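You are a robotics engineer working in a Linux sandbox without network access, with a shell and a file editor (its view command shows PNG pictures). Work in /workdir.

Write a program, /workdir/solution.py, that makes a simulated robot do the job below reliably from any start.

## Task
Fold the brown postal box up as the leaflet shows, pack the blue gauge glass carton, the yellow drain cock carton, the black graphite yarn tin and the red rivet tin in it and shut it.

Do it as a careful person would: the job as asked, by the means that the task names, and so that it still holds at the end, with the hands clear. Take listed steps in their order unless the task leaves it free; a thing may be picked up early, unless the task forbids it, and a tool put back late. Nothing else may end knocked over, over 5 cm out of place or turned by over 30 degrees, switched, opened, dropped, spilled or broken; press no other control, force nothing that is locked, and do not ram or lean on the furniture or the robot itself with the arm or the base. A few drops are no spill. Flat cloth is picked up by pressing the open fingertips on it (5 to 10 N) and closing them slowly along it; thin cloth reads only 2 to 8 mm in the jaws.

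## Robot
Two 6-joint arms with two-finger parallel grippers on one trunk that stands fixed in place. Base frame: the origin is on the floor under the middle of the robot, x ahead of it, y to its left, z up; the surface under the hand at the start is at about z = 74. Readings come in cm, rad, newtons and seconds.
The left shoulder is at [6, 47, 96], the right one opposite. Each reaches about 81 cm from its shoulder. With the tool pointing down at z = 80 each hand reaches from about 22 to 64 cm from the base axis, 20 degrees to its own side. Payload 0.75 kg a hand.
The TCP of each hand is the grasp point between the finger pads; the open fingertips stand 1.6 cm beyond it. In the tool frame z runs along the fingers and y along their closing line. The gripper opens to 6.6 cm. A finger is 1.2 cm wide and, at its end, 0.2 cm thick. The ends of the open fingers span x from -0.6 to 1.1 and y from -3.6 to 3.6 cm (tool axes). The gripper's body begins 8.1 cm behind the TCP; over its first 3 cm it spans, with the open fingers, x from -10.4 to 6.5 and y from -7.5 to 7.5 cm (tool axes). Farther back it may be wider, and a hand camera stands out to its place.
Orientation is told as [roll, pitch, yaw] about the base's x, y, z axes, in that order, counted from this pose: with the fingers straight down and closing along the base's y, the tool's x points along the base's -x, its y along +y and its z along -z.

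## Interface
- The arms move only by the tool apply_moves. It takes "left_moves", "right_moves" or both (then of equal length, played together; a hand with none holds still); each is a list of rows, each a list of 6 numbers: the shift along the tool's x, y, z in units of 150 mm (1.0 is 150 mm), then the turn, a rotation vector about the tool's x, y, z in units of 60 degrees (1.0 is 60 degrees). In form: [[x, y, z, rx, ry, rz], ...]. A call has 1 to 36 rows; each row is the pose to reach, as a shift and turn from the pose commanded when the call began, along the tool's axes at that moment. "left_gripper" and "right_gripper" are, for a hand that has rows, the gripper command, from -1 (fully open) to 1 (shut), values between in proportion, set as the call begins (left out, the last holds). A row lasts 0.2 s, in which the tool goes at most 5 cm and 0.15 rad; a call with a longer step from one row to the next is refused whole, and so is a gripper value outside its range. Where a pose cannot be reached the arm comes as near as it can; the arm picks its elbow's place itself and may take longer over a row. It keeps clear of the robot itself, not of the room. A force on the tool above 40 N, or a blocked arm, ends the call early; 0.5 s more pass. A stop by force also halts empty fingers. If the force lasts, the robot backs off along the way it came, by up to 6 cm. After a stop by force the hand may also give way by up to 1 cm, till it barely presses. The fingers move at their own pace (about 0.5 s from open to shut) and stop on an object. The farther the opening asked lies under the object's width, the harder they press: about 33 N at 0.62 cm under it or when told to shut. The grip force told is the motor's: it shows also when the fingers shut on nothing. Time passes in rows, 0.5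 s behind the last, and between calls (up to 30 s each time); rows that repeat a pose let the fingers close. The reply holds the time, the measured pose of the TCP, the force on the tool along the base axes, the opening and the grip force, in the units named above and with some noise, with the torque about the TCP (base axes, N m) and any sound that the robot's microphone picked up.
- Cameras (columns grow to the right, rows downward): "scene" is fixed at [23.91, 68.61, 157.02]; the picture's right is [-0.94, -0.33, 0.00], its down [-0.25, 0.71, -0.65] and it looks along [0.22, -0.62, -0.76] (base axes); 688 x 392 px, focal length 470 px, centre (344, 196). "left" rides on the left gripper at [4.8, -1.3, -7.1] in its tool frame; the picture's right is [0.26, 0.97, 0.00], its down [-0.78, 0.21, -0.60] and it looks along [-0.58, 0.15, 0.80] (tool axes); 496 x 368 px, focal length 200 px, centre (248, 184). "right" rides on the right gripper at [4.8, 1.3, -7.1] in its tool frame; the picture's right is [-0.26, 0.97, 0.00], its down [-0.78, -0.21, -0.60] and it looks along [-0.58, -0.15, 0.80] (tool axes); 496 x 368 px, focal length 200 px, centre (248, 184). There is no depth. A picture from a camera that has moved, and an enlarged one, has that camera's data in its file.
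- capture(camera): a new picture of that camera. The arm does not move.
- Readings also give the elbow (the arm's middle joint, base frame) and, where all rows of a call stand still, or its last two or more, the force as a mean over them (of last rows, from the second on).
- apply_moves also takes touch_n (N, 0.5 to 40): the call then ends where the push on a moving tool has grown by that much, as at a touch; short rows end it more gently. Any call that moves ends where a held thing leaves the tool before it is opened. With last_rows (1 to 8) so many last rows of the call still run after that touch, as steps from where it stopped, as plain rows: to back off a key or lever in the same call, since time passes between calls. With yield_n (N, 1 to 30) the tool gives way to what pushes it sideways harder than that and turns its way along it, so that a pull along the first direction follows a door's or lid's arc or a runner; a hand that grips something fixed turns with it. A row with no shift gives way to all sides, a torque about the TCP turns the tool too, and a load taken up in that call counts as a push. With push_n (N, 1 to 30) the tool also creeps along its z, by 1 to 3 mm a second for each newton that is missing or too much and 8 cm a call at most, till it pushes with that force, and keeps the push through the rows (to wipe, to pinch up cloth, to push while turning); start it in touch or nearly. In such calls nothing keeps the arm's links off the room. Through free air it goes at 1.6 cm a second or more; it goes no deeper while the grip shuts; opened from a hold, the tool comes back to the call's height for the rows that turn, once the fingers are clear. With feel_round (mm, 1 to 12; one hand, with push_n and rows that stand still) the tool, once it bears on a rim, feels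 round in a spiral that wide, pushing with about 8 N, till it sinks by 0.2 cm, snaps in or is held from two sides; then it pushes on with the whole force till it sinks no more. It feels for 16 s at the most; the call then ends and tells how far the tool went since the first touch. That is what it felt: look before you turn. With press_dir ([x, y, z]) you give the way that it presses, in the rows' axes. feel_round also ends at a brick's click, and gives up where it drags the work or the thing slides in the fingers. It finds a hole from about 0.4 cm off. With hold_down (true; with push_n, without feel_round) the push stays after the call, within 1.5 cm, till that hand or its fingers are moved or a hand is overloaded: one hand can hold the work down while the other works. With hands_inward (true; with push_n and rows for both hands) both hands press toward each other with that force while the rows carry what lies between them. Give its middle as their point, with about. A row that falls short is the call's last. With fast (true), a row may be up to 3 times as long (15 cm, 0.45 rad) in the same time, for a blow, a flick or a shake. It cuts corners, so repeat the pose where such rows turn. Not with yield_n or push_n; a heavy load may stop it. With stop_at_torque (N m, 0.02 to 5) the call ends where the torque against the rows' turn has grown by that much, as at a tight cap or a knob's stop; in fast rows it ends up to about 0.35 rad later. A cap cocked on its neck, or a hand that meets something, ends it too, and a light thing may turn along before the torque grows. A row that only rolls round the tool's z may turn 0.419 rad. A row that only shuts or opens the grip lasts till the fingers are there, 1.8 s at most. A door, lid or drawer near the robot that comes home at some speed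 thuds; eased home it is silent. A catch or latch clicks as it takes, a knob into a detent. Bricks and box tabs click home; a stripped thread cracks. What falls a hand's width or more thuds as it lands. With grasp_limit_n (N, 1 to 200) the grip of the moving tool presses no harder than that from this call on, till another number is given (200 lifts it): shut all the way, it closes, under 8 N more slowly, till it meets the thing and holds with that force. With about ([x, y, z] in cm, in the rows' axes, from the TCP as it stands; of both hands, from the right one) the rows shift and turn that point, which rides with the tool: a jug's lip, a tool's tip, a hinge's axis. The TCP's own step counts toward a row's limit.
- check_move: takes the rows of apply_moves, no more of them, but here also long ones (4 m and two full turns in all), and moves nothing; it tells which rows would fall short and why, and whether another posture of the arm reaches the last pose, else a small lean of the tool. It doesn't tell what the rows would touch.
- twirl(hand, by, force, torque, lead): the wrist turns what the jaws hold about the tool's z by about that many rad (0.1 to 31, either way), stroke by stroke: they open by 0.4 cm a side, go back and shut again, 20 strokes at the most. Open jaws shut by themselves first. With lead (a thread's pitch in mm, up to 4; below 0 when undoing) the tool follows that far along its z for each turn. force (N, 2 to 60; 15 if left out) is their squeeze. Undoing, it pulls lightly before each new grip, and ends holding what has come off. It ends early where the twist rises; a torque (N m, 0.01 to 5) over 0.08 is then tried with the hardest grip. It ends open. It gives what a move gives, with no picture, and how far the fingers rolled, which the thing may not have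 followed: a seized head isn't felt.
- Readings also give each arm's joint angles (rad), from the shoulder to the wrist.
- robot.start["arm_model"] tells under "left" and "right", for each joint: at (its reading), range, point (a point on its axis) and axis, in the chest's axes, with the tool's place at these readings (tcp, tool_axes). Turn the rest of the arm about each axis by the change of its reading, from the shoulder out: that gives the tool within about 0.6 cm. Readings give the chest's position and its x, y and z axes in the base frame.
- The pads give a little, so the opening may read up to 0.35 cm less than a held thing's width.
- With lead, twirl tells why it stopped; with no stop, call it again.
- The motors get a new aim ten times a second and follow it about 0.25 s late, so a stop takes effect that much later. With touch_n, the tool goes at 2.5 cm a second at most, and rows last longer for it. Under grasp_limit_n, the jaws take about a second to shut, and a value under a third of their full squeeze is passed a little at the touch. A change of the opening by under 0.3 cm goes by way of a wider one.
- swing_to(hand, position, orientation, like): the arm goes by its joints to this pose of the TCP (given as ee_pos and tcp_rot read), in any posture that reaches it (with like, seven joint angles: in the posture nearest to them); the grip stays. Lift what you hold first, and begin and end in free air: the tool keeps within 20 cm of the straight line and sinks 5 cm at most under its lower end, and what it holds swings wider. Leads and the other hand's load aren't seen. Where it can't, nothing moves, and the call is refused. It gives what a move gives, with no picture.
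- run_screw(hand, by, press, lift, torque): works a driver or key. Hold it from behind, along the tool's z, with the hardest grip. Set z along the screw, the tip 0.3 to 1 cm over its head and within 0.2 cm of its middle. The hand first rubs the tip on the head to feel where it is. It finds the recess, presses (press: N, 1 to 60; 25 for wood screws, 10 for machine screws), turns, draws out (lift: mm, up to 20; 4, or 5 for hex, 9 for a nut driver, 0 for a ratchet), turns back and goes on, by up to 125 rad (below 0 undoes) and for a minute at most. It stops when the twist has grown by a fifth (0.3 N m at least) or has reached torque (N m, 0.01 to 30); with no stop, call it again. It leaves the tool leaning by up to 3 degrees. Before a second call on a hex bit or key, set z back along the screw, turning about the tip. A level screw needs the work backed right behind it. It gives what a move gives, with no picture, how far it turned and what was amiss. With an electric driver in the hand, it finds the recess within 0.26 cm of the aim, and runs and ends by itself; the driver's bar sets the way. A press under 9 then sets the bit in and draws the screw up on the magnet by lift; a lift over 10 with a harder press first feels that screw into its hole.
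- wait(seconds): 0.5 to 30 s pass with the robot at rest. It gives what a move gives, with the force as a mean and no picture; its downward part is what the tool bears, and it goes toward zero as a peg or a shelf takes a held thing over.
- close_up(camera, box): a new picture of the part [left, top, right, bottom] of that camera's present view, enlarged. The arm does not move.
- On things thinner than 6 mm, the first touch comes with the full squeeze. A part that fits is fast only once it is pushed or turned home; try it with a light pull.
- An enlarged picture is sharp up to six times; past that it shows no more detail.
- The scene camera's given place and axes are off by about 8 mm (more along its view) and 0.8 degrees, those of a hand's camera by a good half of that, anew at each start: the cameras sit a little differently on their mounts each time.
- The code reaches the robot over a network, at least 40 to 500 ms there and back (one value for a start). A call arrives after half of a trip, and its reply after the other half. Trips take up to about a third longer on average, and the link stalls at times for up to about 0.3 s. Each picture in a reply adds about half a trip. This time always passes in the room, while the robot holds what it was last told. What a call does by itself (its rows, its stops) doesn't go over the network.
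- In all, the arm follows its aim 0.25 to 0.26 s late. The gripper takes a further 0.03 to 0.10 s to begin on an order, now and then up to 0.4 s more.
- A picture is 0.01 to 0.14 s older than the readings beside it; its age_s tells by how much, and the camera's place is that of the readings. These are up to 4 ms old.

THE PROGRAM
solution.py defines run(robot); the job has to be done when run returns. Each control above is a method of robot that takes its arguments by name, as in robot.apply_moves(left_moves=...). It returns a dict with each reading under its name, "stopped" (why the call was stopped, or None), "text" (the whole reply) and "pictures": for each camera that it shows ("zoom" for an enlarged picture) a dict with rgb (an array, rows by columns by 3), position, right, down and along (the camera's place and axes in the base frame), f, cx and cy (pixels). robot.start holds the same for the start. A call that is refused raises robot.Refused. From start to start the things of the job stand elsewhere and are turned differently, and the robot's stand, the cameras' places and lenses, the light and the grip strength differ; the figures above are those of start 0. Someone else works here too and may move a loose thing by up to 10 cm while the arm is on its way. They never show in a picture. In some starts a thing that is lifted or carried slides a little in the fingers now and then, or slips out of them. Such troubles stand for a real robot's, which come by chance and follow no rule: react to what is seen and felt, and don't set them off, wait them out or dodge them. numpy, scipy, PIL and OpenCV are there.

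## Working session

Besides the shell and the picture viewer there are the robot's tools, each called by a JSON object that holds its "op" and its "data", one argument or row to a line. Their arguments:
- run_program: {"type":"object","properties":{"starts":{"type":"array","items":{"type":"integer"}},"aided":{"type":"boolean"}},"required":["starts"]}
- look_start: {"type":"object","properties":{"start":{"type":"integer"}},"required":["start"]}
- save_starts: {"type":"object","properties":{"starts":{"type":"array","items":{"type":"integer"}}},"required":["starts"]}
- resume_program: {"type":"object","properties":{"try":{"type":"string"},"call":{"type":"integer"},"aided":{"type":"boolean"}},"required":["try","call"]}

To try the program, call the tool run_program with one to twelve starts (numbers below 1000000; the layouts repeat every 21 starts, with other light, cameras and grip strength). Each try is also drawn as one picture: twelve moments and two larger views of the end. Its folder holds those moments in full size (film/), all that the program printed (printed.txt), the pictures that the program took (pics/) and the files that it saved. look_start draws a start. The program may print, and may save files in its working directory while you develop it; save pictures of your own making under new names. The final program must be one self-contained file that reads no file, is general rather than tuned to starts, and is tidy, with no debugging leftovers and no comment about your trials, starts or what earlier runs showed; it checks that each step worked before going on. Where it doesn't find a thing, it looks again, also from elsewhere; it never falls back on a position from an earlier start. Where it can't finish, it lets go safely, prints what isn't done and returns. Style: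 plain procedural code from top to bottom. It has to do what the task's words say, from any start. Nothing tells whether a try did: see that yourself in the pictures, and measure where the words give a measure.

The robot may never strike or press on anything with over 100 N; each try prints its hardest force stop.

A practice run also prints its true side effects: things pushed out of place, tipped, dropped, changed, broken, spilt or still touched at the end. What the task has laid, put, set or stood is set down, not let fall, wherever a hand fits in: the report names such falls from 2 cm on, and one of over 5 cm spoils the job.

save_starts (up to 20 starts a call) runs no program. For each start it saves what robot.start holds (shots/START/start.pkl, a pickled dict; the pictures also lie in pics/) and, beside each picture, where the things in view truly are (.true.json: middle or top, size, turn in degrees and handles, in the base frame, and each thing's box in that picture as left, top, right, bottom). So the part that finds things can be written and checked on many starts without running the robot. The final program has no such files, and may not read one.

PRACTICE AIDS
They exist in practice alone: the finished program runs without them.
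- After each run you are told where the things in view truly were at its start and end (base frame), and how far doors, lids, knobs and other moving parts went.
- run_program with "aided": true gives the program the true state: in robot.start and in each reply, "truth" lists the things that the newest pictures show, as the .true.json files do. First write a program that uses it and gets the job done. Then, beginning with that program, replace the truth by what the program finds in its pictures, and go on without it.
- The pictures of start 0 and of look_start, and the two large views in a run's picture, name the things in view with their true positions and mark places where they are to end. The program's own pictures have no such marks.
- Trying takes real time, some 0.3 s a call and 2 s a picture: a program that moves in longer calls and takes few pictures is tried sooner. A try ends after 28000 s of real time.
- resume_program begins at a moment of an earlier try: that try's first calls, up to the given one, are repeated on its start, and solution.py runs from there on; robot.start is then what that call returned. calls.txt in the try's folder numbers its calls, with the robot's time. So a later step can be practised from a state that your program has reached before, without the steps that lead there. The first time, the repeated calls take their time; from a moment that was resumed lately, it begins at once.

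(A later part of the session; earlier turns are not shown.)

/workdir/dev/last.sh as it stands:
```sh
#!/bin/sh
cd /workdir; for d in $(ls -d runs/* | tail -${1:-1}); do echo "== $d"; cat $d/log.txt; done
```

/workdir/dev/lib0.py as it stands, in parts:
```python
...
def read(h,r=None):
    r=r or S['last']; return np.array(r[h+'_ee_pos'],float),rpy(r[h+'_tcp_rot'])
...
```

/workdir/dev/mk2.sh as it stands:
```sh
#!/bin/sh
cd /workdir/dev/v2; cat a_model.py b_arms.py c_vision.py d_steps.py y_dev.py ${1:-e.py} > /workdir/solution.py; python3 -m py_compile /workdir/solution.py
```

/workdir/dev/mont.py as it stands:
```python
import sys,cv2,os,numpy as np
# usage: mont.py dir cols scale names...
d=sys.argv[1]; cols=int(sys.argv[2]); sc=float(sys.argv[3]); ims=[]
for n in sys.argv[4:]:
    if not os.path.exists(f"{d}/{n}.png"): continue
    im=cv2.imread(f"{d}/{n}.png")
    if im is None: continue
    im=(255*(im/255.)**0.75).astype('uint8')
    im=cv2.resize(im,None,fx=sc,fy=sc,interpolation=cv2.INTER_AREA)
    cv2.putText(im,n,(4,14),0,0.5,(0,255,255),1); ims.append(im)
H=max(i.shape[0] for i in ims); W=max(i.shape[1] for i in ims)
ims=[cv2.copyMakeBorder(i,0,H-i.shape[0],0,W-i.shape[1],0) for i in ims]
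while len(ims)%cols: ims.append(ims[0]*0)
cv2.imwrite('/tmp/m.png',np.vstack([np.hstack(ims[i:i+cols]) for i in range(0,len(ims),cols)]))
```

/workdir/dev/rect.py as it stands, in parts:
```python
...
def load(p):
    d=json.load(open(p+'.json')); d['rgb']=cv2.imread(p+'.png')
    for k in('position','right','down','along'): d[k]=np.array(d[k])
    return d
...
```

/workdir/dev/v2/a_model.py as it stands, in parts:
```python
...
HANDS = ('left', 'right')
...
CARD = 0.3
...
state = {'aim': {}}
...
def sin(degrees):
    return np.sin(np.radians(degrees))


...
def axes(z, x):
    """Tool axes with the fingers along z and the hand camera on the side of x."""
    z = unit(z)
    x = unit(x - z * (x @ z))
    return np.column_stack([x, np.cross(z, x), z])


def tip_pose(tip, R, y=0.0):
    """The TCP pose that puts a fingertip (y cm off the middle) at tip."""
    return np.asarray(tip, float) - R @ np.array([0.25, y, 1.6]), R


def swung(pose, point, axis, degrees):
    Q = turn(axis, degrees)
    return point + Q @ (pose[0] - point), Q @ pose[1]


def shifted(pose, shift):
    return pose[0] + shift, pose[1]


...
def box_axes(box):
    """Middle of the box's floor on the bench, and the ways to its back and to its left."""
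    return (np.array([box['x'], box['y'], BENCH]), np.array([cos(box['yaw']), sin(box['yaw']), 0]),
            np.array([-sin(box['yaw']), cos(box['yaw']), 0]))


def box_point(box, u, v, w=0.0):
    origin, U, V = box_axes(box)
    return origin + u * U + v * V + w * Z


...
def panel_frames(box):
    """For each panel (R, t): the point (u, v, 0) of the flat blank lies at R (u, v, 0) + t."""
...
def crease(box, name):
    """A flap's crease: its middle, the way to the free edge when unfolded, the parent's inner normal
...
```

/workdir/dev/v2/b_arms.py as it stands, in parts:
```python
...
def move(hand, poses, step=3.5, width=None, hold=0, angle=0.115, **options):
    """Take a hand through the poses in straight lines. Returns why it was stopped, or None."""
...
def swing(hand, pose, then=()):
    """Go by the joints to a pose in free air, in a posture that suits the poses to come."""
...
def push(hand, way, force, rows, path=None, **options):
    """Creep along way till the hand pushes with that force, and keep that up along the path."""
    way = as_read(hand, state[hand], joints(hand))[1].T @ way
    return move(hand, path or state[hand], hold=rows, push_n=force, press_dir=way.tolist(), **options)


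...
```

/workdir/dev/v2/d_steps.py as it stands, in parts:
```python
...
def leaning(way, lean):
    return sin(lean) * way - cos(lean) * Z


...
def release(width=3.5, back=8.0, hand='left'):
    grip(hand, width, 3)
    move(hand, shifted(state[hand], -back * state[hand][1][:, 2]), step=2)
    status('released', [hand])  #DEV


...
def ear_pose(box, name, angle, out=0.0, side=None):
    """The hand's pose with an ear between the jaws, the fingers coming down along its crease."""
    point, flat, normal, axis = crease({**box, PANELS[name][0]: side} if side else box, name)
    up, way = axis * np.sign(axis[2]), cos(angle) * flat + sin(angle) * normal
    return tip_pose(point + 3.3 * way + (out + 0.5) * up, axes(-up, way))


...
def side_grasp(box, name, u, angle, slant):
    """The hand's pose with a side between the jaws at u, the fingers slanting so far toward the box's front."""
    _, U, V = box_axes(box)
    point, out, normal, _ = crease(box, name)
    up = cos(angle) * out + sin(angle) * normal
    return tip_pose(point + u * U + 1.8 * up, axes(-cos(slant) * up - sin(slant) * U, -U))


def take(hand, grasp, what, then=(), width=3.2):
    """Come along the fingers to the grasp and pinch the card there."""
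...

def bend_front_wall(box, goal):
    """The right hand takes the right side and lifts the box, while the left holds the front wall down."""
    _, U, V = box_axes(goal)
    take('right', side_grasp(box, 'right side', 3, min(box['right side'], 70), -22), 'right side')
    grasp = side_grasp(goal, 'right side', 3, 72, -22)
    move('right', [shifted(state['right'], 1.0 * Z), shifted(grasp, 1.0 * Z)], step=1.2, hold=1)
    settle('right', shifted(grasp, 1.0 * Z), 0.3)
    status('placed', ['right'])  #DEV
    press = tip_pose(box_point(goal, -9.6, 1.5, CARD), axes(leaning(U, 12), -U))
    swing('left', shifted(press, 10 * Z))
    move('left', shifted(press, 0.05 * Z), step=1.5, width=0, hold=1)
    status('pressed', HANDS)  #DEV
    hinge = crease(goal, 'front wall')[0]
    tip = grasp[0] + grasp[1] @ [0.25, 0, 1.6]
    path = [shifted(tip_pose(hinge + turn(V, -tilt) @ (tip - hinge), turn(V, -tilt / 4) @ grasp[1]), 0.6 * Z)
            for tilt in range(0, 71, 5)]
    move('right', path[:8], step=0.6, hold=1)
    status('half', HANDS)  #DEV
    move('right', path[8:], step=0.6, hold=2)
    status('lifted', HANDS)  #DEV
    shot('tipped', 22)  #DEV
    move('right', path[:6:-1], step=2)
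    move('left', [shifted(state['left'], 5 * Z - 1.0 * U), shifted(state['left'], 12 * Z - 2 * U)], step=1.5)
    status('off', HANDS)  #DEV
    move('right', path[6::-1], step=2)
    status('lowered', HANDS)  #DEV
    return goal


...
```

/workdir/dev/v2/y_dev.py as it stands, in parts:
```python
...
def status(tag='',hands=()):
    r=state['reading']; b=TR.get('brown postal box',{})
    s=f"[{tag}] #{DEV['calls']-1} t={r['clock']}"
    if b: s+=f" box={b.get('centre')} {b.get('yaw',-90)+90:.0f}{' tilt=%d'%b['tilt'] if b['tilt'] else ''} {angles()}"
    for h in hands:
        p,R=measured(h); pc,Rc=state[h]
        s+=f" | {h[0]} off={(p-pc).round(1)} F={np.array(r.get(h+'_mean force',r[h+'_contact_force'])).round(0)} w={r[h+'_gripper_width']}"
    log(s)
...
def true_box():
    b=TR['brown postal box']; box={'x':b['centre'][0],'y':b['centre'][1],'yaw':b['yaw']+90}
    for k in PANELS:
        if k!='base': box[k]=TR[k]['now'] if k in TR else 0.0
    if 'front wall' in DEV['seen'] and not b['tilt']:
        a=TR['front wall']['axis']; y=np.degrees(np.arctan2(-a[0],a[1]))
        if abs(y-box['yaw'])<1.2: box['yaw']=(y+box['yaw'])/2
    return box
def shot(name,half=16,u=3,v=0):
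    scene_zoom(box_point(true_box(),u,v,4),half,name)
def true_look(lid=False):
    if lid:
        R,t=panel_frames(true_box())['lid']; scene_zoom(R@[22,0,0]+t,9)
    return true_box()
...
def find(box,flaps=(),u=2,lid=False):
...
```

View /tmp/m.png

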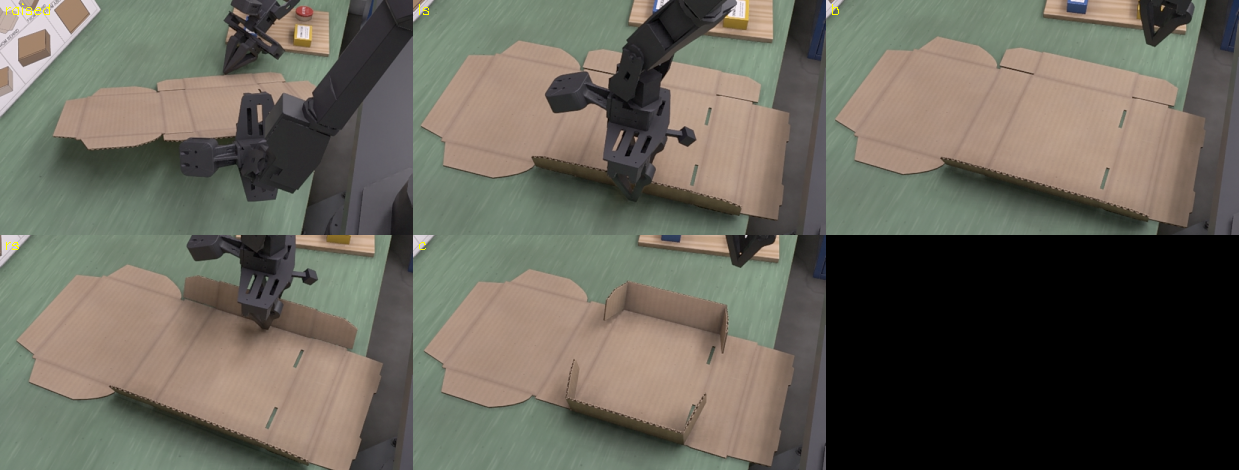

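View /workdir/start0/pics/000_scene.png

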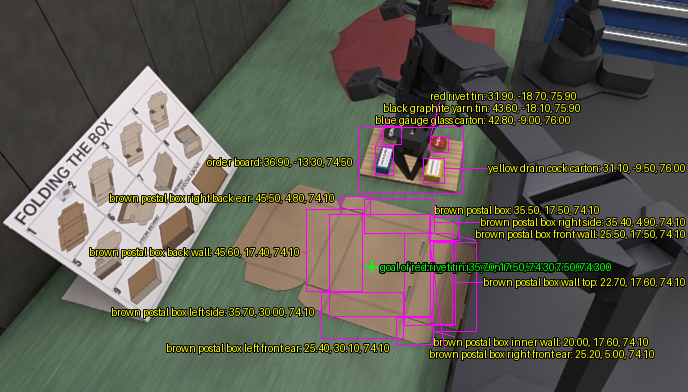

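```bash
cd /workdir; cat runs/041_start10/log.txt; ls runs/041_start10; cat runs/042_start10/log.txt | cut -c1-200 | head -40; tail -3 runs/042_start10/calls.txt; python3 - <<'E'
import pickle
d=pickle.load(open('/workdir/shots/0/start.pkl','rb'))
print(d['arm_model']['left'])
E
```

```text
resumed 290.3 290.3
[around] #165 t=297.8 box=[37.5, 21.6, 74.2] -2 rs=73 lfe=80 rfe=77 rbe=77 | r off=[ 0.   0.1 -0. ] F=[-10. -20.   4.] w=3.21
[placed] #168 t=302.4 box=[40.0, 18.5, 74.6] 1 tilt=2 rs=70 lfe=80 rfe=77 rbe=76 | r off=[-0.3 -0.1 -0.4] F=[-1.  0. -5.] w=0.18
[pressed] #170 t=306.2 box=[40.1, 18.6, 74.8] 1 tilt=5 ls=65 rs=72 lfe=80 rfe=77 rbe=76 fw=5 bw=-2 | l off=[ 0.2 -0.2  0.4] F=[-3.  4. 14.] w=0.02 | r off=[-0.3 -0.  -0.3] F=[ 2.  2. -7.] w=0.19
  !! STOP right #171 stopped in row 15 (right hand): the force on the tool passed its limit at 40 N (the readings are fro
  text ['stops so far: 1, the hardest at 40 N', 'stopped in row 15 (right hand): the force on the tool passed its limit at 40 N (the readings are from after the stop); the commanded pose is now the measured one']
[half] #171 t=309.9 box=[39.4, 17.7, 76.3] -3 tilt=16 ls=65 rs=73 lfe=80 rfe=77 rbe=76 fw=15 bw=-2 | l off=[-0.1 -0.5  0.5] F=[-0. -1.  3.] w=0.02 | r off=[0. 0. 0.] F=[ -6. -13.   0.] w=0.18
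  !! STOP right #172 stopped in row 6 (right hand): the force on the tool passed its limit at 40 N (the readings are from
  text ['stops so far: 2, the hardest at 40 N', 'stopped in row 6 (right hand): the force on the tool passed its limit at 40 N (the readings are from after the stop); the commanded pose is now the measured one']
[lifted] #172 t=311.8 box=[39.3, 17.4, 76.9] -3 tilt=17 ls=65 rs=74 lfe=80 rfe=77 rbe=76 fw=12 wt=4 bw=-2 | l off=[-0.2 -0.6  0.6] F=[-2.  2.  0.] w=0.02 | r off=[0. 0. 0.] F=[-4. -8.  0.] w=0.18
  !! STOP right #174 stopped in row 7 (right hand): the force on the tool passed its limit at 40 N (the readings are from
  text ['stops so far: 3, the hardest at 40 N', 'stopped in row 7 (right hand): the force on the tool passed its limit at 40 N (the readings are from after the stop); the commanded pose is now the measured one']
  text ['stops so far: 3, the hardest at 40 N']
[off] #175 t=316.8 box=[37.8, 16.6, 79.9] -8 tilt=37 ls=65 rs=72 lfe=80 rfe=77 rbe=76 fw=25 wt=6 iw=4 bw=-2 | l off=[-0.5 -0.7  1.2] F=[-0. -1. -7.] w=0.02 | r off=[ 0. -0. -0.] F=[1. 0. 2.] w=0.18
  !! short right [0.28 0.64 1.87] 3deg goal [42.63  7.3  77.96] #176
[lowered] #176 t=319.4 box=[42.4, 19.5, 75.8] -7 tilt=12 rs=69 lfe=80 rfe=77 rbe=76 fw=12 bw=-2 | l off=[-0.5 -0.8  1.4] F=[ 3. -6. -3.] w=0.02 | r off=[0.3 0.6 1.9] F=[-11. -17.   5.] w=0.19
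[held] #177 t=321.6 box=[41.5, 19.7, 74.2] -3 rs=69 lfe=80 rfe=77 rbe=76 fw=10 | l off=[-0.5 -0.8  1.4] F=[ 3. -5. -4.] w=0.02 | r off=[ 0.8  0.8 -0.3] F=[ -7. -12.   8.] w=0.19
[behind] #179 t=325.3 box=[41.4, 19.9, 74.1] -1 rs=69 lfe=80 rfe=77 rbe=76 fw=10 | l off=[-0.  -0.1  0.1] F=[ 1. -2.  4.] w=0.02 | r off=[ 1.   1.1 -0.3] F=[ -7. -13.  16.] w=0.18
[up] #180 t=329.6 box=[41.6, 20.0, 74.2] -1 ls=65 rs=68 lfe=80 rfe=79 rbe=76 fw=66 wt=10 iw=9 | l off=[-0.   0.4  0.1] F=[-8.  9.  2.] w=0.02 | r off=[ 1.1  1.1 -0.3] F=[-5. -7. 16.] w=0.18
[over] #181 t=332.8 box=[41.6, 20.0, 74.1] -1 ls=63 rs=67 lfe=140 rfe=150 rbe=76 fw=106 wt=34 iw=11 | l off=[-0.6 -0.4  0.4] F=[-11.   7.   8.] w=0.02 | r off=[ 1.2  1.1 -0.3] F=[-4. -6. 16.] w=0.19
[open] #185 t=336.8 box=[42.3, 20.0, 74.1] -3 ls=61 rs=67 lfe=132 rfe=142 rbe=76 fw=105 wt=39 iw=9 | l off=[ 0.2 -0.3  0.6] F=[ 8. -8.  2.] w=4.46 | r off=[ 1.6  1.  -0.4] F=[ -6. -14.  16.] w=0.19
  !! STOP left #186 stopped in row 7 (left hand): the force on the tool passed its limit at 49 N (the readings are from 
  text ['stops so far: 4, the hardest at 49 N', 'stopped in row 7 (left hand): the force on the tool passed its limit at 49 N (the readings are from after the stop); the commanded pose is now the measured one']
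[down] #186 t=338.9 box=[42.4, 20.0, 74.1] -2 ls=62 rs=68 lfe=144 rfe=147 rbe=76 fw=105 wt=52 iw=10 | l off=[0. 0. 0.] F=[-1.  0.  3.] w=4.31 | r off=[ 1.7  1.1 -0.4] F=[5. 7. 1.] w=0.18
  !! STOP left #188 stopped in row 10 (left hand): the force on the tool passed its limit at 46 N (the readings are from
  text ['stops so far: 5, the hardest at 49 N', 'stopped in row 10 (left hand): the force on the tool passed its limit at 46 N (the readings are from after the stop); the commanded pose is now the measured one']
[in] #188 t=341.8 box=[42.4, 19.9, 74.1] -2 ls=62 rs=68 lfe=144 rfe=147 rbe=76 fw=105 wt=53 iw=9 | l off=[0. 0. 0.] F=[-0.  0.  3.] w=2.62 | r off=[ 1.7  1.  -0.4] F=[ 3.  5. -0.] w=0.18
  text ['stops so far: 5, the hardest at 49 N']
[squeezed] #189 t=343.4 box=[42.4, 19.9, 74.1] -2 ls=62 rs=68 lfe=131 rfe=133 rbe=76 fw=102 wt=46 iw=6 | l off=[0.4 0.  0.4] F=[ 2.  0. -1.] w=0.0 | r off=[ 1.8  1.  -0.4] F=[3. 4. 0.] w=0.18
[released] #191 t=346.7 box=[42.8, 19.8, 74.2] -3 rs=67 lfe=82 rfe=86 rbe=76 fw=60 wt=27 | l off=[ 0.3 -0.2  0.5] F=[ 1. -1. -7.] w=3.52
  !! short right [ 1.87  0.92 -0.41] 5deg goal [42.63  7.3  77.96] #192
  !! short right [ 0.95 -0.33  0.23] 6deg goal [42.63  7.3  91.96] #193
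[end] #195 t=351.4 box=[42.8, 19.8, 74.2] -3 ls=63 rs=67 lfe=82 rfe=86 lbe=75 rbe=76 fw=60 wt=27
c.pkl
c.png
calls.txt
down.pkl
down.png
film
film.png
log.txt
over.pkl
over.png
pics
printed.txt
solution.py
states.pkl
tipped.pkl
tipped.png
resumed 69.1 69.1
[down [-0.37 -0.3   0.49]] #60 t=85.7 box=[39.6, 28.1, 74.2] 26  | r off=[-0.2  0.3  0.5] F=[-1.  1.  8.] w=0.0
[hold [0.54 0.93 0.49]] #61 t=88.0 box=[39.6, 28.1, 74.2] 26  | r off=[0.7 1.5 0.5] F=[-5. -8. 18.] w=0.0
  text ["stopped in row 5 (left hand): the force on the tool changed by as much as was asked; the commanded pose now lies on the row's line, as far along as the tool got"]
[poke v=14.68 z=0.48] #66 t=97.9 box=[39.9, 28.0, 74.2] 26  | l off=[0.3 0.5 0. ] F=[-6.  9. -8.] w=6.6
[8 reach 25.0] #67 t=100.1 box=[40.0, 27.9, 75.4] 25 tilt=7 ls=3 rs=7 bw=2 | l off=[ 0.1 -0.1 -0. ] F=[  2.   9. -11.] w=6.6
[28 reach 24.8] #68 t=102.0 box=[40.4, 27.1, 78.5] 26 tilt=25 ls=13 rs=25 bw=7 | l off=[ 0.1 -0.2 -0.2] F=[-7.  8. -4.] w=6.6
[32 reach 24.4] #69 t=103.8 box=[40.5, 26.9, 78.8] 25 tilt=27 ls=28 rs=27 bw=8 | l off=[ 0.3 -0.7 -0.1] F=[-6.  8. -2.] w=6.6
[released] #70 t=106.8 box=[40.0, 28.0, 74.6] 25 tilt=2 ls=10 rs=2 | l off=[-0.  -1.4 -0.2] F=[-1. -1. -8.] w=6.6
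[around] #73 t=113.0 box=[40.0, 27.9, 75.0] 25 tilt=5 ls=12 rs=5 | l off=[ 0.  -0.1 -0.3] F=[  4.   2. -12.] w=6.6
[pinched] #74 t=115.1 box=[39.5, 28.5, 76.3] 26 tilt=12 ls=16 rs=12 bw=3 | l off=[-0.1 -0.7 -0.3] F=[ 10.  -9. -14.] w=0.18
  !! STOP left #75 stopped in row 5 (right hand): the force on the tool passed its limit at 40 N (the readings are from
  text ['stops so far: 1, the hardest at 40 N', 'stopped in row 5 (right hand): the force on the tool passed its limit at 40 N (the readings are from after the stop); the commanded pose is now the mea
[raised] #75 t=116.8 box=[39.8, 28.1, 79.1] 26 tilt=23 ls=12 rs=10 | l off=[0. 0. 0.] F=[-0. -1.  3.] w=0.18 | r off=[2.  0.9 0.2] F=[ 6.  8. -1.] w=0.0
  text ['stops so far: 1, the hardest at 40 N']
  !! short right [ 1.26 -0.18  2.1 ] 8deg goal [42.4  12.7  91.51] #78
[reposed] #82 t=130.8 box=[37.8, 31.3, 75.1] 1 tilt=5 ls=73 rs=10 | l off=[0.1 0.  0.1] F=[-8.  1.  2.] w=0.19
[left side 138] #83 t=133.6 box=[37.5, 30.2, 74.6] 0 tilt=2 ls=134 rs=10 | l off=[0.  0.  0.1] F=[-6.  5.  4.] w=0.19
[left side upright] #85 t=136.8 box=[37.8, 27.1, 74.1] 2 ls=68 rs=10 | l off=[ 0.2 -0.1  0.1] F=[ 9. -3. -6.] w=2.61
[left side 168] #86 t=139.0 box=[37.9, 26.6, 74.1] 3 ls=68 rs=10 | l off=[-0.   0.1 -0. ] F=[-7.  3.  5.] w=2.61
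[released] #90 t=145.0 box=[37.6, 28.6, 74.2] 0 ls=61 rs=10 | l off=[ 0.  -0.  -0.2] F=[ 0.  0. -8.] w=3.5
   seen 37.4 28.7 -0.0 ls=89 rs=11 68 | true 37.6 28.6 0.0 ls=61 rs=10
  !! IK left [37.85 11.78 80.04] [ 1.    1.13  0.    0.91 -0.45  1.82  1.02]
[around] #97 t=154.7 box=[37.6, 29.0, 74.2] 0 rs=10 | l off=[-0.3 -0.3 -0. ] F=[ 11. -20.  -4.] w=4.01
[pinched] #98 t=156.4 box=[37.8, 30.0, 74.1] 0 rs=27 | l off=[-0.1 -0.  -0. ] F=[  7. -11.  -1.] w=0.36
[right side 138] #99 t=163.0 box=[38.6, 28.1, 74.1] -1 ls=61 rs=138 rfe=-3 rbe=-3 | l off=[0.7 0.1 0.7] F=[ 1.  4. 17.] w=0.17
[right side upright] #101 t=166.0 box=[39.0, 31.7, 74.1] -4 ls=61 rs=78 | l off=[-0.1 -0.   0.1] F=[-7.  6.  3.] w=2.56
[right side 168] #102 t=168.2 box=[39.1, 32.4, 74.2] -5 ls=61 rs=75 | l off=[ 0.1 -0.2  0.1] F=[ 2. -1.  5.] w=2.56
[released] #106 t=174.0 box=[38.7, 30.7, 74.1] -3 ls=61 rs=63 | l off=[-0.1 -0.1 -0.6] F=[ 1. -1. -7.] w=3.45
[around] #108 t=178.9 box=[38.7, 30.7, 74.1] -3 ls=61 rs=63 | l off=[0.1 0.3 0.1] F=[2. 2. 6.] w=3.17
[left front ear 152] #111 t=191.7 box=[39.3, 31.3, 74.1] 0 ls=74 rs=63 lfe=150 | l off=[0.1 0.  0.2] F=[-8.  0. 11.] w=0.19
[released] #114 t=198.3 box=[39.2, 30.9, 74.2] -2 ls=68 rs=63 lfe=79 | l off=[-0.  -0.1  0. ] F=[ 0.  0. -8.] w=2.5
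[around] #116 t=202.7 box=[39.2, 30.9, 74.2] -2 ls=68 rs=63 lfe=79 | l off=[-0.1 -0.  -0. ] F=[ 1. -2.  5.] w=3.18
[right front ear 152] #119 t=215.4 box=[39.6, 30.4, 74.2] -6 ls=68 rs=71 lfe=79 rfe=147 | l off=[ 0.   0.2 -0. ] F=[-7.  8.  4.] w=0.19
[released] #122 t=222.0 box=[39.6, 30.4, 74.2] -5 ls=68 rs=73 lfe=79 rfe=78 | l off=[ 0.   0.3 -0.2] F=[-0. -0. -8.] w=2.48
[around] #124 t=228.1 box=[39.6, 30.4, 74.2] -5 ls=68 rs=73 lfe=79 | l off=[ 0.  -0.1 -0. ] F=[3. 1. 4.] w=3.16
[left back ear 152] #127 t=240.8 box=[39.2, 30.7, 74.2] -6 ls=72 rs=73 lfe=79 lbe=148 | l off=[-0.  -0.1  0.1] F=[10. -1. -4.] w=0.18
[released] #130 t=247.5 box=[39.2, 30.6, 74.1] -7 ls=68 rs=73 lfe=79 rfe=78 lbe=79 | l off=[-0.2  0.1 -0.4] F=[ 1.  0. -7.] w=2.5
[around] #132 t=254.2 box=[39.2, 30.6, 74.1] -7 ls=68 rs=73 rfe=78 lbe=79 | l off=[ 0.   0.2 -0.2] F=[ 2. -2.  4.] w=3.17
[right back ear 152] #135 t=267.0 box=[37.9, 30.3, 74.2] -2 ls=68 rs=70 rfe=78 lbe=79 rbe=143 | l off=[ 0.2  0.3 -0.1] F=[ 7. -5. -1.] w=0.19
141 277.8 s capture
142 278.1 s close_up
143 278.5 s close_up
{'at': [0.88471, 0.16668, 0.0, 1.43292, 0.00017, 1.5591, 0.88122], 'range': [[-3.05433, 3.05433], [-1.81514, 1.22173], [0.0, 0.0], [0.03491, 3.10669], [-3.05433, 3.05433], [-1.8326, 2.19911], [-3.05433, 3.05433]], 'point': [[6.0, 47.0, -4.81], [6.0, 47.0, 0.0], [6.0, 47.0, 0.0], [12.87, 38.6, 28.6], [25.54, 23.14, 28.02], [31.87, 15.4, 27.73], [31.75, 15.54, 17.26]], 'axis': [[0.0, 0.0, -1.0], [0.7738, 0.6335, 0.0], [0.0, 0.0, 0.0], [0.7738, 0.6335, 0.0], [-0.6332, 0.7734, 0.0288], [0.7738, 0.6335, -0.0002], [0.0111, -0.0131, 0.9999]], 'slides': [False, False, False, False, False, False, False], 'tcp': [31.66, 15.66, 7.76], 'tool_axes': [[-0.9999, 0.0027, 0.0103], [0.0028, 0.9999, 0.0131], [-0.0103, 0.0131, -0.9999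]]}
```

```bash
cd /workdir/dev/v2; python3 - <<'E'
s=open('d_steps.py').read()
i=s.index('def bend_front_wall'); 
s=s[:i]+'''def tip_forward(box, goal, name, tilt):
    """Carry the box by an ear to its place and tip it forward there: the bench bends the front wall up."""
    V = box_axes(goal)[2]
    grasp = shifted(ear_pose(goal, name, box[name]), 0.5 * Z)
    path = [swung(grasp, crease(goal, 'front wall')[0] + 0.5 * Z, V, -a) for a in np.linspace(0, tilt, 9)]
    take('left', ear_pose(box, name, box[name]), name, path)
    move('left', [shifted(state['left'], 0.5 * Z), grasp], step=1.2, angle=0.06, hold=1)
    status('placed', ['left'])  #DEV
    move('left', path[1:], step=2.5, hold=1)
    status('tipped', ['left'])  #DEV
    shot('tipped', 22)  #DEV
    move('left', path[-2::-1] + [shifted(grasp, -0.4 * Z)], step=2.5, hold=1)
    release(2.5, 7)


def hold_right_side(box):
    take('right', side_grasp(box, 'right side', 2, min(box['right side'], 70), -22), 'right side')
    push('right', -Z, 12, 5, hold_down=True)
    status('held', ['right'])  #DEV


def roll_front_wall(box):
    """The right hand presses the box down; a finger of the left pushes the front wall up and rolls the inner
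    wall over the ears; then the jaws squeeze both walls till the tabs drop into their slots."""
    _, U, V = box_axes(box)

    def on_inner_wall(angles, far):
        R, t = panel_frames({**box, **dict(zip(('front wall', 'wall top', 'inner wall'), angles))})['inner wall']
        return R @ [-13.14 - far, -0.5, -CARD / 2] + t

    def pusher(tip, lean=0, width=0.0):
        R = axes(leaning(U, lean), -V)
        return tip_pose(tip, R, np.sign(R[:, 1] @ U) * (width / 2 + 0.2))

    first = box['front wall']
    path = [pusher(on_inner_wall(angles, 4.66) - 0.3 * U - under * Z)
            for angles, under in (((first, 1, 1), 1.3), ((40, 6, 5), 1.3), ((55, 8, 7), 1.1), ((70, 10, 9), 0.8))]
    start = shifted(path[0], -0.9 * U)
    swing('left', shifted(start, 8 * Z), path)
    move('left', start, step=2, hold=1, width=0)
    status('behind', HANDS)  #DEV
    move('left', path, step=0.8, hold=1)
    status('up', HANDS)  #DEV
    move('left', [pusher(on_inner_wall(angles, 4.1)) for angles in ((86, 19, 10), (88, 27, 15), (88, 37, 24))], step=0.6, hold=1)
    status('bent', HANDS)  #DEV
    shot('bent')  #DEV
    move('left', [pusher(on_inner_wall(angles, 3.9), lean) for angles, lean in (((88, 47, 33), 5), ((88, 54, 42), 14))], step=0.6, hold=1)
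    status('over', HANDS)  #DEV
    shot('over')  #DEV
    tip = on_inner_wall((88, 54, 42), 3.9)
    for width in (1.5, 3, 4.4, 5.8):
        move('left', pusher(tip, 14, width), width=width, hold=1)
    status('open', HANDS)  #DEV
    for u, w, lean, width in ((-3.5, 4.2, 12, 5.0), (-4.2, 3.6, 6, 4.0), (-4.6, 2.2, 0, 3.1), (-5.6, 1.6, 0, 2.1)):
        move('left', pusher(box_point(box, u, -0.5, w), lean, width), width=width, step=0.6, hold=1)
        status(f'down {w}', HANDS)  #DEV
        if w == 3.6: shot('down')  #DEV
    move('left', tip_pose(box_point(box, -7.3, -0.5, 1.6), axes(-Z, -V)), width=0, hold=4)
    status('squeezed', HANDS)  #DEV
    release(3.5, 9)
'''
open('d_steps.py','w').write(s)
E
cat > e.py <<'E'
RESUME='/workdir/runs/042_start10'
def body():
    box=true_look()
    goal={**box,'x':42,'y':20,'yaw':0}
    tip_forward(box,goal,'right back ear',60)
    box=find(true_box(),())
    hold_right_side(box)
    box=true_look()
    roll_front_wall(box)
    box=find(true_box(),())
    shot('c'); status('end')
E
sh ../mk2.sh
```

```text
(no output)
```

{"op": "resume_program", "data": {
  "try": "runs/042_start10",
  "call": 140,
  "aided": true
}}

```text
start 10: the program ran to its end; ended at 346 s after 39 calls; force stops 4, the hardest at 50 N; side effects: post box right side is still touched; picture: runs/043_start10/film.png
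truly, at the start (base frame, cm): brown postal box middle [42.6, 28.2, 74.1], turned -63.0 degrees; blue gauge glass carton middle [43.2, -1.3, 76.0], turned -82.0 degrees; brown postal box inside top [42.8, 28.2, 74.3], turned -63.0 degrees; yellow drain cock carton middle [31.6, -2.5, 76.0], turned -82.0 degrees; black graphite yarn tin middle [44.5, -10.4, 75.9], turned -82.0 degrees; red rivet tin middle [32.9, -11.6, 75.9], turned -82.0 degrees; order board middle [37.6, -5.9, 74.5], turned -82.0 degrees; brown postal box front wall middle [33.6, 23.6, 74.1], turned to -0.0 degrees (shut 90.0, open 0.0); brown postal box wall top middle [31.2, 22.3, 74.1], turned to -0.0 degrees (shut 90.0, open 0.0); brown postal box inner wall middle [28.8, 21.1, 74.1], turned to -0.0 degrees (shut 90.0, open 0.0); brown postal box right front ear middle [39.2, 12.3, 74.1], turned to -0.0 degrees (shut 90.0, open 0.0); brown postal box right side middle [48.3, 17.0, 74.1], turned to 0.0 degrees (shut 90.0, open 0.0); brown postal box left front ear middle [27.8, 34.7, 74.1], turned to -0.0 degrees (shut 90.0, open 0.0); brown postal box left side middle [36.9, 39.4, 74.1], turned to 0.0 degrees (shut 90.0, open 0.0); brown postal box back wall middle [51.6, 32.7, 74.1], turned to -0.0 degrees (shut 90.0, open 0.0); brown postal box right back ear middle [57.2, 21.5, 74.1], turned to 0.0 degrees (shut 90.0, open 0.0)
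truly, at the end (base frame, cm): brown postal box middle [45.8, 22.1, 74.2], turned -106.0 degrees; blue gauge glass carton middle [43.2, -1.3, 76.0], turned -82.0 degrees; brown postal box inside top [46.0, 22.1, 74.4], turned -106.0 degrees; yellow drain cock carton middle [31.6, -2.5, 76.0], turned -82.0 degrees; black graphite yarn tin middle [44.5, -10.4, 75.9], turned -82.0 degrees; red rivet tin middle [32.9, -11.6, 75.9], turned -82.0 degrees; brown postal box right side middle [42.7, 11.5, 76.4], turned to 65.8 degrees (shut 90.0, open 0.0); brown postal box right back ear middle [51.0, 11.5, 77.5], turned to 76.6 degrees (shut 90.0, open 0.0); brown postal box right front ear middle [35.8, 16.2, 77.5], turned to 77.2 degrees (shut 90.0, open 0.0); brown postal box back wall middle [55.5, 19.3, 74.2], turned to -0.5 degrees (shut 90.0, open 0.0); brown postal box front wall middle [36.2, 25.0, 74.2], turned to 0.6 degrees (shut 90.0, open 0.0); order board middle [37.6, -5.9, 74.5], turned -82.0 degrees; brown postal box wall top middle [33.5, 25.7, 74.2], turned to 1.0 degrees (shut 90.0, open 0.0); brown postal box right lid wing middle [61.7, 5.5, 74.2], turned to 1.2 degrees (shut 90.0, open 0.0); brown postal box inner wall middle [31.0, 26.5, 74.3], turned to 1.1 degrees (shut 90.0, open 0.0); brown postal box left back ear middle [55.8, 28.2, 77.5], turned to 78.8 degrees (shut 90.0, open 0.0)
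truly, parts that move: brown postal box front wall turns from 90 (shut) to 0 (open) degrees: -0 at the start, -0 to 1.6 on the way, 0.6 at the end; brown postal box wall top turns from 90 (shut) to 0 (open) degrees: -0 at the start, -0 to 1.2 on the way, 1 at the end; brown postal box inner wall turns from 90 (shut) to 0 (open) degrees: -0 at the start, -0 to 1.2 on the way, 1.1 at the end; brown postal box right front ear turns from 90 (shut) to 0 (open) degrees: -0 at the start, -0 to 77.3 on the way, 77.2 at the end; brown postal box right side turns from 90 (shut) to 0 (open) degrees: 0 at the start, -0.1 to 138.3 on the way, 65.8 at the end; brown postal box left front ear turns from 90 (shut) to 0 (open) degrees: -0 at the start, -2.5 to 149.7 on the way, 78.2 at the end; brown postal box left side turns from 90 (shut) to 0 (open) degrees: 0 at the start, 0 to 134.2 on the way, 67.5 at the end; brown postal box back wall turns from 90 (shut) to 0 (open) degrees: -0 at the start, -1.5 to 7.5 on the way, -0.5 at the end
```

```bash
cd /workdir; sh dev/last.sh | cut -c1-230; python3 dev/mont.py $(ls -d runs/*|tail -1) 3 0.6 tipped bent over down c
```

```text
== runs/043_start10
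resumed 277.5 277.5
[around] #144 t=282.4 box=[38.1, 30.5, 74.2] -1 ls=68 rs=74 lbe=79 rbe=77 | l off=[-0.   0.1  0. ] F=[ 0. -0.  4.] w=3.17
[placed] #146 t=287.2 box=[41.5, 19.9, 74.3] 0 tilt=1 ls=68 rs=72 lbe=79 rbe=76 | l off=[-0.2 -0.1 -0.1] F=[-18.  17.   2.] w=0.2
[tipped] #147 t=291.4 box=[44.9, 21.3, 83.7] -49 tilt=32 ls=68 rs=40 lfe=78 lbe=79 rbe=119 fw=2 bw=-2 | l off=[-0.   0.2 -0.3] F=[  4. -12.  -6.] w=0.2
  !! IK left [50.03  9.41 86.16] [ 0.78  1.18  0.    0.33 -0.21  1.77 -1.07]
  !! STOP left #151 stopped in row 4 (left hand): the force on the tool passed its limit at 40 N (the readings are from 
  text ['left hand out of reach, approached as far as the arm can: row 3 (row 3: joint 2 at its end (1 is at the shoulder); short by 1.7 cm and 0.0 rad)', 'stops so far: 2, the hardest at 40 N', 'stopped in row 4 (left hand): the 
[released] #151 t=299.3 box=[44.9, 21.5, 74.1] -15 ls=68 rs=73 rfe=77 lbe=79 rbe=77 | l off=[0. 0. 0.] F=[10. -9. -2.] w=2.46
  text ['stops so far: 2, the hardest at 40 N']
   seen 45.0 21.5 -15.8 ls=68 rs=73 lfe=78 rfe=77 lbe=79 rbe=77 86 | true 44.9 21.5 -15.4 ls=68 rs=73 lfe=78 rfe=77 lbe=79 rbe=77
  !! no posture right [39.47  8.3  85.16]
  !! IK right [43.48 10.16 77.32] [ 1.08  1.23  0.    0.49 -0.39  1.07  1.51]
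  !! short right [-0.76 -0.78  1.2 ] 0deg goal [43.48 10.16 77.32] #156
  text ['right hand out of reach, approached as far as the arm can: row 7 (row 7: joint 2 at its end (1 is at the shoulder); short by 0.5 cm and 0.0 rad)', 'stops so far: 2, the hardest at 40 N']
[around] #156 t=308.2 box=[44.9, 21.5, 74.1] -15 rs=73 rfe=77 lbe=79 rbe=77 | r off=[0. 0. 0.] F=[ -9. -19.   4.] w=3.17
  !! IK right [43.48 10.16 77.32] [ 1.08  1.23  0.    0.49 -0.39  1.04  1.52]
  !! short right [-0.56 -0.38  1.42] 1deg goal [43.48 10.16 77.32] #157
  text ['right hand out of reach, approached as far as the arm can: row 1 (row 1: joint 2 at its end (1 is at the shoulder); short by 1.2 cm and 0.017 rad)', 'stops so far: 2, the hardest at 40 N']
  !! IK right [42.92  9.77 78.74] [ 1.08  1.23  0.    0.51 -0.41  0.98  1.55]
  text ['right hand out of reach, approached as far as the arm can: row 6 (row 6: joint 2 at its end (1 is at the shoulder); short by 0.0 cm and 0.0 rad)', 'stops so far: 2, the hardest at 40 N']
[held] #158 t=311.7 box=[45.8, 22.2, 74.3] -16 tilt=1 rs=66 rfe=77 lbe=79 rbe=77 | r off=[0. 0. 0.] F=[2. 5. 0.] w=0.19
  text ['stops so far: 2, the hardest at 40 N']
  !! STOP left #160 stopped in row 5 (left hand): the force on the tool passed its limit at 40 N (the readings are from 
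  text ['stops so far: 3, the hardest at 40 N', 'stopped in row 5 (left hand): the force on the tool passed its limit at 40 N (the readings are from after the stop); the commanded pose is now the measured one']
[behind] #160 t=315.3 box=[45.8, 22.2, 74.2] -16 tilt=1 rs=66 lfe=78 rfe=77 rbe=77 | l off=[0. 0. 0.] F=[-2.  1.  1.] w=0.0 | r off=[ 0.  -0.1 -0.1] F=[ 5. 10.  1.] w=0.19
  !! STOP left #161 stopped in row 3 (left hand): the force on the tool passed its limit at 50 N (the readings are from 
  text ['stops so far: 4, the hardest at 50 N', 'stopped in row 3 (left hand): the force on the tool passed its limit at 50 N (the readings are from after the stop); the commanded pose is now the measured one']
[up] #161 t=316.6 box=[45.9, 22.1, 74.2] -16 tilt=1 rs=66 lfe=78 rfe=77 rbe=77 | l off=[0. 0. 0.] F=[ 2. -1.  8.] w=0.26 | r off=[ 0.  -0.1 -0.1] F=[ 6.  8. -1.] w=0.19
  text ['stops so far: 4, the hardest at 50 N']
[bent] #162 t=324.0 box=[45.9, 22.1, 74.2] -16 ls=68 rs=66 lfe=78 rfe=77 lbe=79 rbe=77 | l off=[0.1 0.  0.5] F=[-8.  6.  2.] w=0.28 | r off=[ 0.  -0.  -0.2] F=[ 2.  6. -0.] w=0.19
[over] #164 t=326.5 box=[45.8, 22.1, 74.2] -16 ls=68 rs=66 lfe=78 rfe=77 lbe=79 rbe=77 | l off=[0.2 0.1 0.4] F=[10. -7. -6.] w=0.28 | r off=[ 0.  -0.  -0.2] F=[2. 4. 0.] w=0.19
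[open] #169 t=331.5 box=[45.8, 22.1, 74.2] -16 ls=68 rs=66 lfe=78 rfe=77 lbe=79 rbe=77 | l off=[ 0.3 -0.   0.3] F=[ 9. -6. -5.] w=5.79 | r off=[ 0.  -0.  -0.2] F=[2. 3. 0.] w=0.19
[down 4.2] #170 t=332.8 box=[45.8, 22.1, 74.2] -16 ls=68 rs=66 lfe=78 rfe=77 lbe=79 rbe=77 | l off=[ 0.1 -0.   0.5] F=[-7.  6.  3.] w=4.97 | r off=[ 0.  -0.  -0.2] F=[ 2.  4. -0.] w=0.19
[down 3.6] #171 t=334.1 box=[45.8, 22.1, 74.2] -16 ls=68 rs=66 lfe=78 rfe=77 lbe=79 rbe=77 | l off=[0.1 0.  0.5] F=[-8.  5.  3.] w=3.99 | r off=[ 0.  -0.  -0.2] F=[ 2.  3. -1.] w=0.19
[down 2.2] #173 t=335.8 box=[45.8, 22.1, 74.2] -16 ls=68 rs=66 lfe=78 rfe=77 lbe=79 rbe=77 | l off=[ 0.1 -0.1  0.4] F=[-9.  5.  3.] w=3.05 | r off=[ 0.  -0.  -0.2] F=[2. 3. 0.] w=0.19
[down 1.6] #174 t=337.1 box=[45.8, 22.1, 74.2] -16 ls=68 rs=66 lfe=78 rfe=77 lbe=79 rbe=77 | l off=[ 0.3 -0.1  0.4] F=[ 2. -1.  4.] w=2.07 | r off=[ 0.  -0.  -0.2] F=[ 2.  2. -1.] w=0.19
[squeezed] #175 t=338.9 box=[45.8, 22.1, 74.2] -16 ls=68 rs=66 lfe=78 rfe=77 lbe=79 rbe=77 | l off=[ 0.2 -0.   0. ] F=[ 7. -5. -2.] w=0.02 | r off=[ 0.  -0.  -0.2] F=[1. 2. 0.] w=0.19
[released] #177 t=342.2 box=[45.8, 22.1, 74.2] -16 ls=68 rs=66 lfe=78 rfe=77 rbe=77 | l off=[0.1 0.1 0.3] F=[ 1. -0. -7.] w=3.48
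   seen 46.0 22.2 -16.3 ls=68 rs=66 lfe=78 rfe=77 lbe=79 rbe=77 73 | true 45.8 22.1 -16.1 ls=68 rs=66 lfe=78 rfe=77 lbe=79 rbe=77
[end] #181 t=345.2 box=[45.8, 22.1, 74.2] -16 rs=66 rfe=77 lbe=79 rbe=77
```

View /tmp/m.png

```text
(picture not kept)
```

```bash
cd /workdir/dev/v2; python3 - <<'E'
s=open('d_steps.py').read()
i=s.index('def tip_forward'); 
s=s[:i]+'''def carry_by_ear(box, goal, name):
    grasp = shifted(ear_pose(goal, name, box[name]), 0.3 * Z)
    take('left', ear_pose(box, name, box[name]), name, [grasp])
    move('left', [shifted(state['left'], 0.3 * Z), grasp], step=1.2, angle=0.06, hold=1)
    status('placed', ['left'])  #DEV
    release(2.5, 7)


def hold_right_side(box):
    take('right', side_grasp(box, 'right side', 2.5, min(box['right side'], 72), -22), 'right side')
    push('right', -Z, 12, 5, hold_down=True)
    status('held', ['right'])  #DEV


def roll_front_wall(box):
    """The right hand presses the box down; a finger of the left pushes the front wall up and rolls the inner
    wall over the ears; then the jaws squeeze both walls till the tabs drop into their slots."""
    _, U, V = box_axes(box)

    def on_tab(angles, far):
        R, t = panel_frames({**box, **dict(zip(('front wall', 'wall top', 'inner wall'), angles))})['inner wall']
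        return R @ [-13.14 - far, -5.5, -CARD / 2] + t

    def pusher(tip, lean, width=0.0, aside=15):
        R = axes(leaning(U, lean) - sin(aside) * V, -V)
        return tip_pose(tip, R, np.sign(R[:, 1] @ U) * (width / 2 + 0.2))

    def at(u, w):
        return box_point(box, u, -5.5, w)

    poke = [pusher(at(u, w), 22, aside=0) for u, w in ((-19.2, -0.1), (-17.8, -0.1), (-17.6, 1.3), (-17.2, 2.7))]
    swing('left', shifted(poke[0], 8 * Z), poke)
    move('left', shifted(poke[0], 0.8 * Z), step=2, hold=1, width=0)
    move('left', poke[:2], step=0.3, hold=1)
    status('poked', HANDS)  #DEV
    move('left', poke[2:], step=0.3, hold=1)
    status('lifted', HANDS)  #DEV
    shot('lifted')  #DEV
    move('left', [pusher(at(-16.3, 4.6), 20, aside=5), pusher(at(-14.9, 6.5), 17, aside=10), pusher(at(-12.6, 8.2), 14)], step=0.8, hold=1)
    status('up', HANDS)  #DEV
    move('left', pusher(at(-9.6, 9.3), 14, 5.8), width=5.8, step=0.3, hold=2)
    status('open', HANDS)  #DEV
    move('left', [pusher(on_tab(angles, 4.4), 14, 5.8) for angles in ((84, 19, 10), (86, 27, 16), (86, 37, 25))], step=0.6, hold=1)
    status('bent', HANDS)  #DEV
    shot('bent')  #DEV
    move('left', [pusher(on_tab(angles, 4.1), 14, 5.8) for angles in ((87, 47, 33), (88, 54, 42))], step=0.6, hold=1)
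    status('over', HANDS)  #DEV
    shot('over')  #DEV
    for u, w, lean, width in ((-3.5, 4.2, 12, 5.0), (-4.2, 3.6, 6, 4.0), (-4.6, 2.2, 0, 3.1), (-5.6, 1.8, 0, 2.1)):
        if move('left', pusher(at(u, w), lean, width), width=width, step=0.6, hold=1):
            break
        status(f'down {w}', HANDS)  #DEV
        if w == 3.6: shot('down')  #DEV
    move('left', tip_pose(at(-7.3, 1.8), pusher(at(0, 0), 0)[1]), width=0, hold=4)
    status('squeezed', HANDS)  #DEV
    shot('squeezed')  #DEV
'''
open('d_steps.py','w').write(s)
E
cat > e.py <<'E'
RESUME='/workdir/runs/042_start10'
def body():
    box=true_look()
    goal={**box,'x':39.5,'y':18.8,'yaw':0}
    carry_by_ear(box,goal,'left back ear')
    box=find(true_box(),())
    hold_right_side(box)
    box=true_look()
    roll_front_wall(box)
    release(3.5, 9)
    box=find(true_box(),())
    shot('c'); status('end')
E
sh ../mk2.sh
```

```text
(no output)
```

{"op": "resume_program", "data": {
  "try": "runs/042_start10",
  "call": 140,
  "aided": true
}}

```text
start 10: the program crashed; ended at 302 s after 14 calls; force stops 0; side effects: post box right side is still touched; picture: runs/044_start10/film.png
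truly, at the start (base frame, cm): brown postal box middle [42.6, 28.2, 74.1], turned -63.0 degrees; blue gauge glass carton middle [43.2, -1.3, 76.0], turned -82.0 degrees; brown postal box inside top [42.8, 28.2, 74.3], turned -63.0 degrees; yellow drain cock carton middle [31.6, -2.5, 76.0], turned -82.0 degrees; black graphite yarn tin middle [44.5, -10.4, 75.9], turned -82.0 degrees; red rivet tin middle [32.9, -11.6, 75.9], turned -82.0 degrees; order board middle [37.6, -5.9, 74.5], turned -82.0 degrees; brown postal box front wall middle [33.6, 23.6, 74.1], turned to -0.0 degrees (shut 90.0, open 0.0); brown postal box wall top middle [31.2, 22.3, 74.1], turned to -0.0 degrees (shut 90.0, open 0.0); brown postal box inner wall middle [28.8, 21.1, 74.1], turned to -0.0 degrees (shut 90.0, open 0.0); brown postal box right front ear middle [39.2, 12.3, 74.1], turned to -0.0 degrees (shut 90.0, open 0.0); brown postal box right side middle [48.3, 17.0, 74.1], turned to 0.0 degrees (shut 90.0, open 0.0); brown postal box left front ear middle [27.8, 34.7, 74.1], turned to -0.0 degrees (shut 90.0, open 0.0); brown postal box left side middle [36.9, 39.4, 74.1], turned to 0.0 degrees (shut 90.0, open 0.0); brown postal box back wall middle [51.6, 32.7, 74.1], turned to -0.0 degrees (shut 90.0, open 0.0); brown postal box right back ear middle [57.2, 21.5, 74.1], turned to 0.0 degrees (shut 90.0, open 0.0)
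truly, at the end (base frame, cm): brown postal box middle [38.5, 19.9, 74.1], turned -96.0 degrees; blue gauge glass carton middle [43.2, -1.3, 76.0], turned -82.0 degrees; brown postal box inside top [38.6, 19.9, 74.3], turned -96.0 degrees; yellow drain cock carton middle [31.6, -2.5, 76.0], turned -82.0 degrees; black graphite yarn tin middle [44.5, -10.4, 75.9], turned -82.0 degrees; red rivet tin middle [32.9, -11.6, 75.9], turned -82.0 degrees; brown postal box right side middle [37.4, 9.1, 76.4], turned to 70.7 degrees (shut 90.0, open 0.0); brown postal box right back ear middle [45.5, 10.7, 77.3], turned to 76.5 degrees (shut 90.0, open 0.0); brown postal box right front ear middle [29.7, 12.5, 77.4], turned to 77.8 degrees (shut 90.0, open 0.0); brown postal box back wall middle [48.5, 18.9, 74.1], turned to 0.1 degrees (shut 90.0, open 0.0); order board middle [37.6, -5.9, 74.5], turned -82.0 degrees; brown postal box front wall middle [28.4, 21.0, 74.2], turned to 0.8 degrees (shut 90.0, open 0.0); brown postal box right lid wing middle [57.1, 6.4, 74.2], turned to 1.3 degrees (shut 90.0, open 0.0); brown postal box wall top middle [25.7, 21.2, 74.2], turned to 0.0 degrees (shut 90.0, open 0.0); brown postal box left back ear middle [47.4, 27.8, 77.3], turned to 72.8 degrees (shut 90.0, open 0.0); brown postal box lid middle [58.0, 17.9, 74.2], turned to -0.0 degrees (shut 90.0, open 0.0)
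truly, parts that move: brown postal box front wall turns from 90 (shut) to 0 (open) degrees: -0 at the start, -0 to 1.5 on the way, 0.8 at the end; brown postal box wall top turns from 90 (shut) to 0 (open) degrees: -0 at the start, -0 to -0 on the way, 0 at the end; brown postal box inner wall turns from 90 (shut) to 0 (open) degrees: -0 at the start, -0 to -0 on the way, -0 at the end; brown postal box right front ear turns from 90 (shut) to 0 (open) degrees: -0 at the start, -0 to 77.9 on the way, 77.8 at the end; brown postal box right side turns from 90 (shut) to 0 (open) degrees: 0 at the start, 0 to 73.5 on the way, 70.7 at the end; brown postal box left front ear turns from 90 (shut) to 0 (open) degrees: -0 at the start, -0 to 78.9 on the way, 78.8 at the end; brown postal box left side turns from 90 (shut) to 0 (open) degrees: 0 at the start, 0 to 67.7 on the way, 67.6 at the end; brown postal box back wall turns from 90 (shut) to 0 (open) degrees: -0 at the start, -1.4 to 0.1 on the way, 0.1 at the end
Traceback (most recent call last):
  File "solution.py", line 948, in run
    try: body()
         ~~~~^^
  File "solution.py", line 967, in body
    roll_front_wall(box)
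    ~~~~~~~~~~~~~~~^^^^^
  File "solution.py", line 847, in roll_front_wall
    swing('left', shifted(poke[0], 8 * Z), poke)
    ~~~~~^^^^^^^^^^^^^^^^^^^^^^^^^^^^^^^^^^^^^^^
  File "solution.py", line 299, in swing
    note(state['robot'].swing_to(hand=hand, position=p.tolist(), orientation=orientation.tolist(), like=angles.tolist()))
         ~~~~~~~~~~~~~~~~~~~~~~~^^^^^^^^^^^^^^^^^^^^^^^^^^^^^^^^^^^^^^^^^^^^^^^^^^^^^^^^^^^^^^^^^^^^^^^^^^^^^^^^^^^^^^^^
Refused: it found no way there; nothing moved
```

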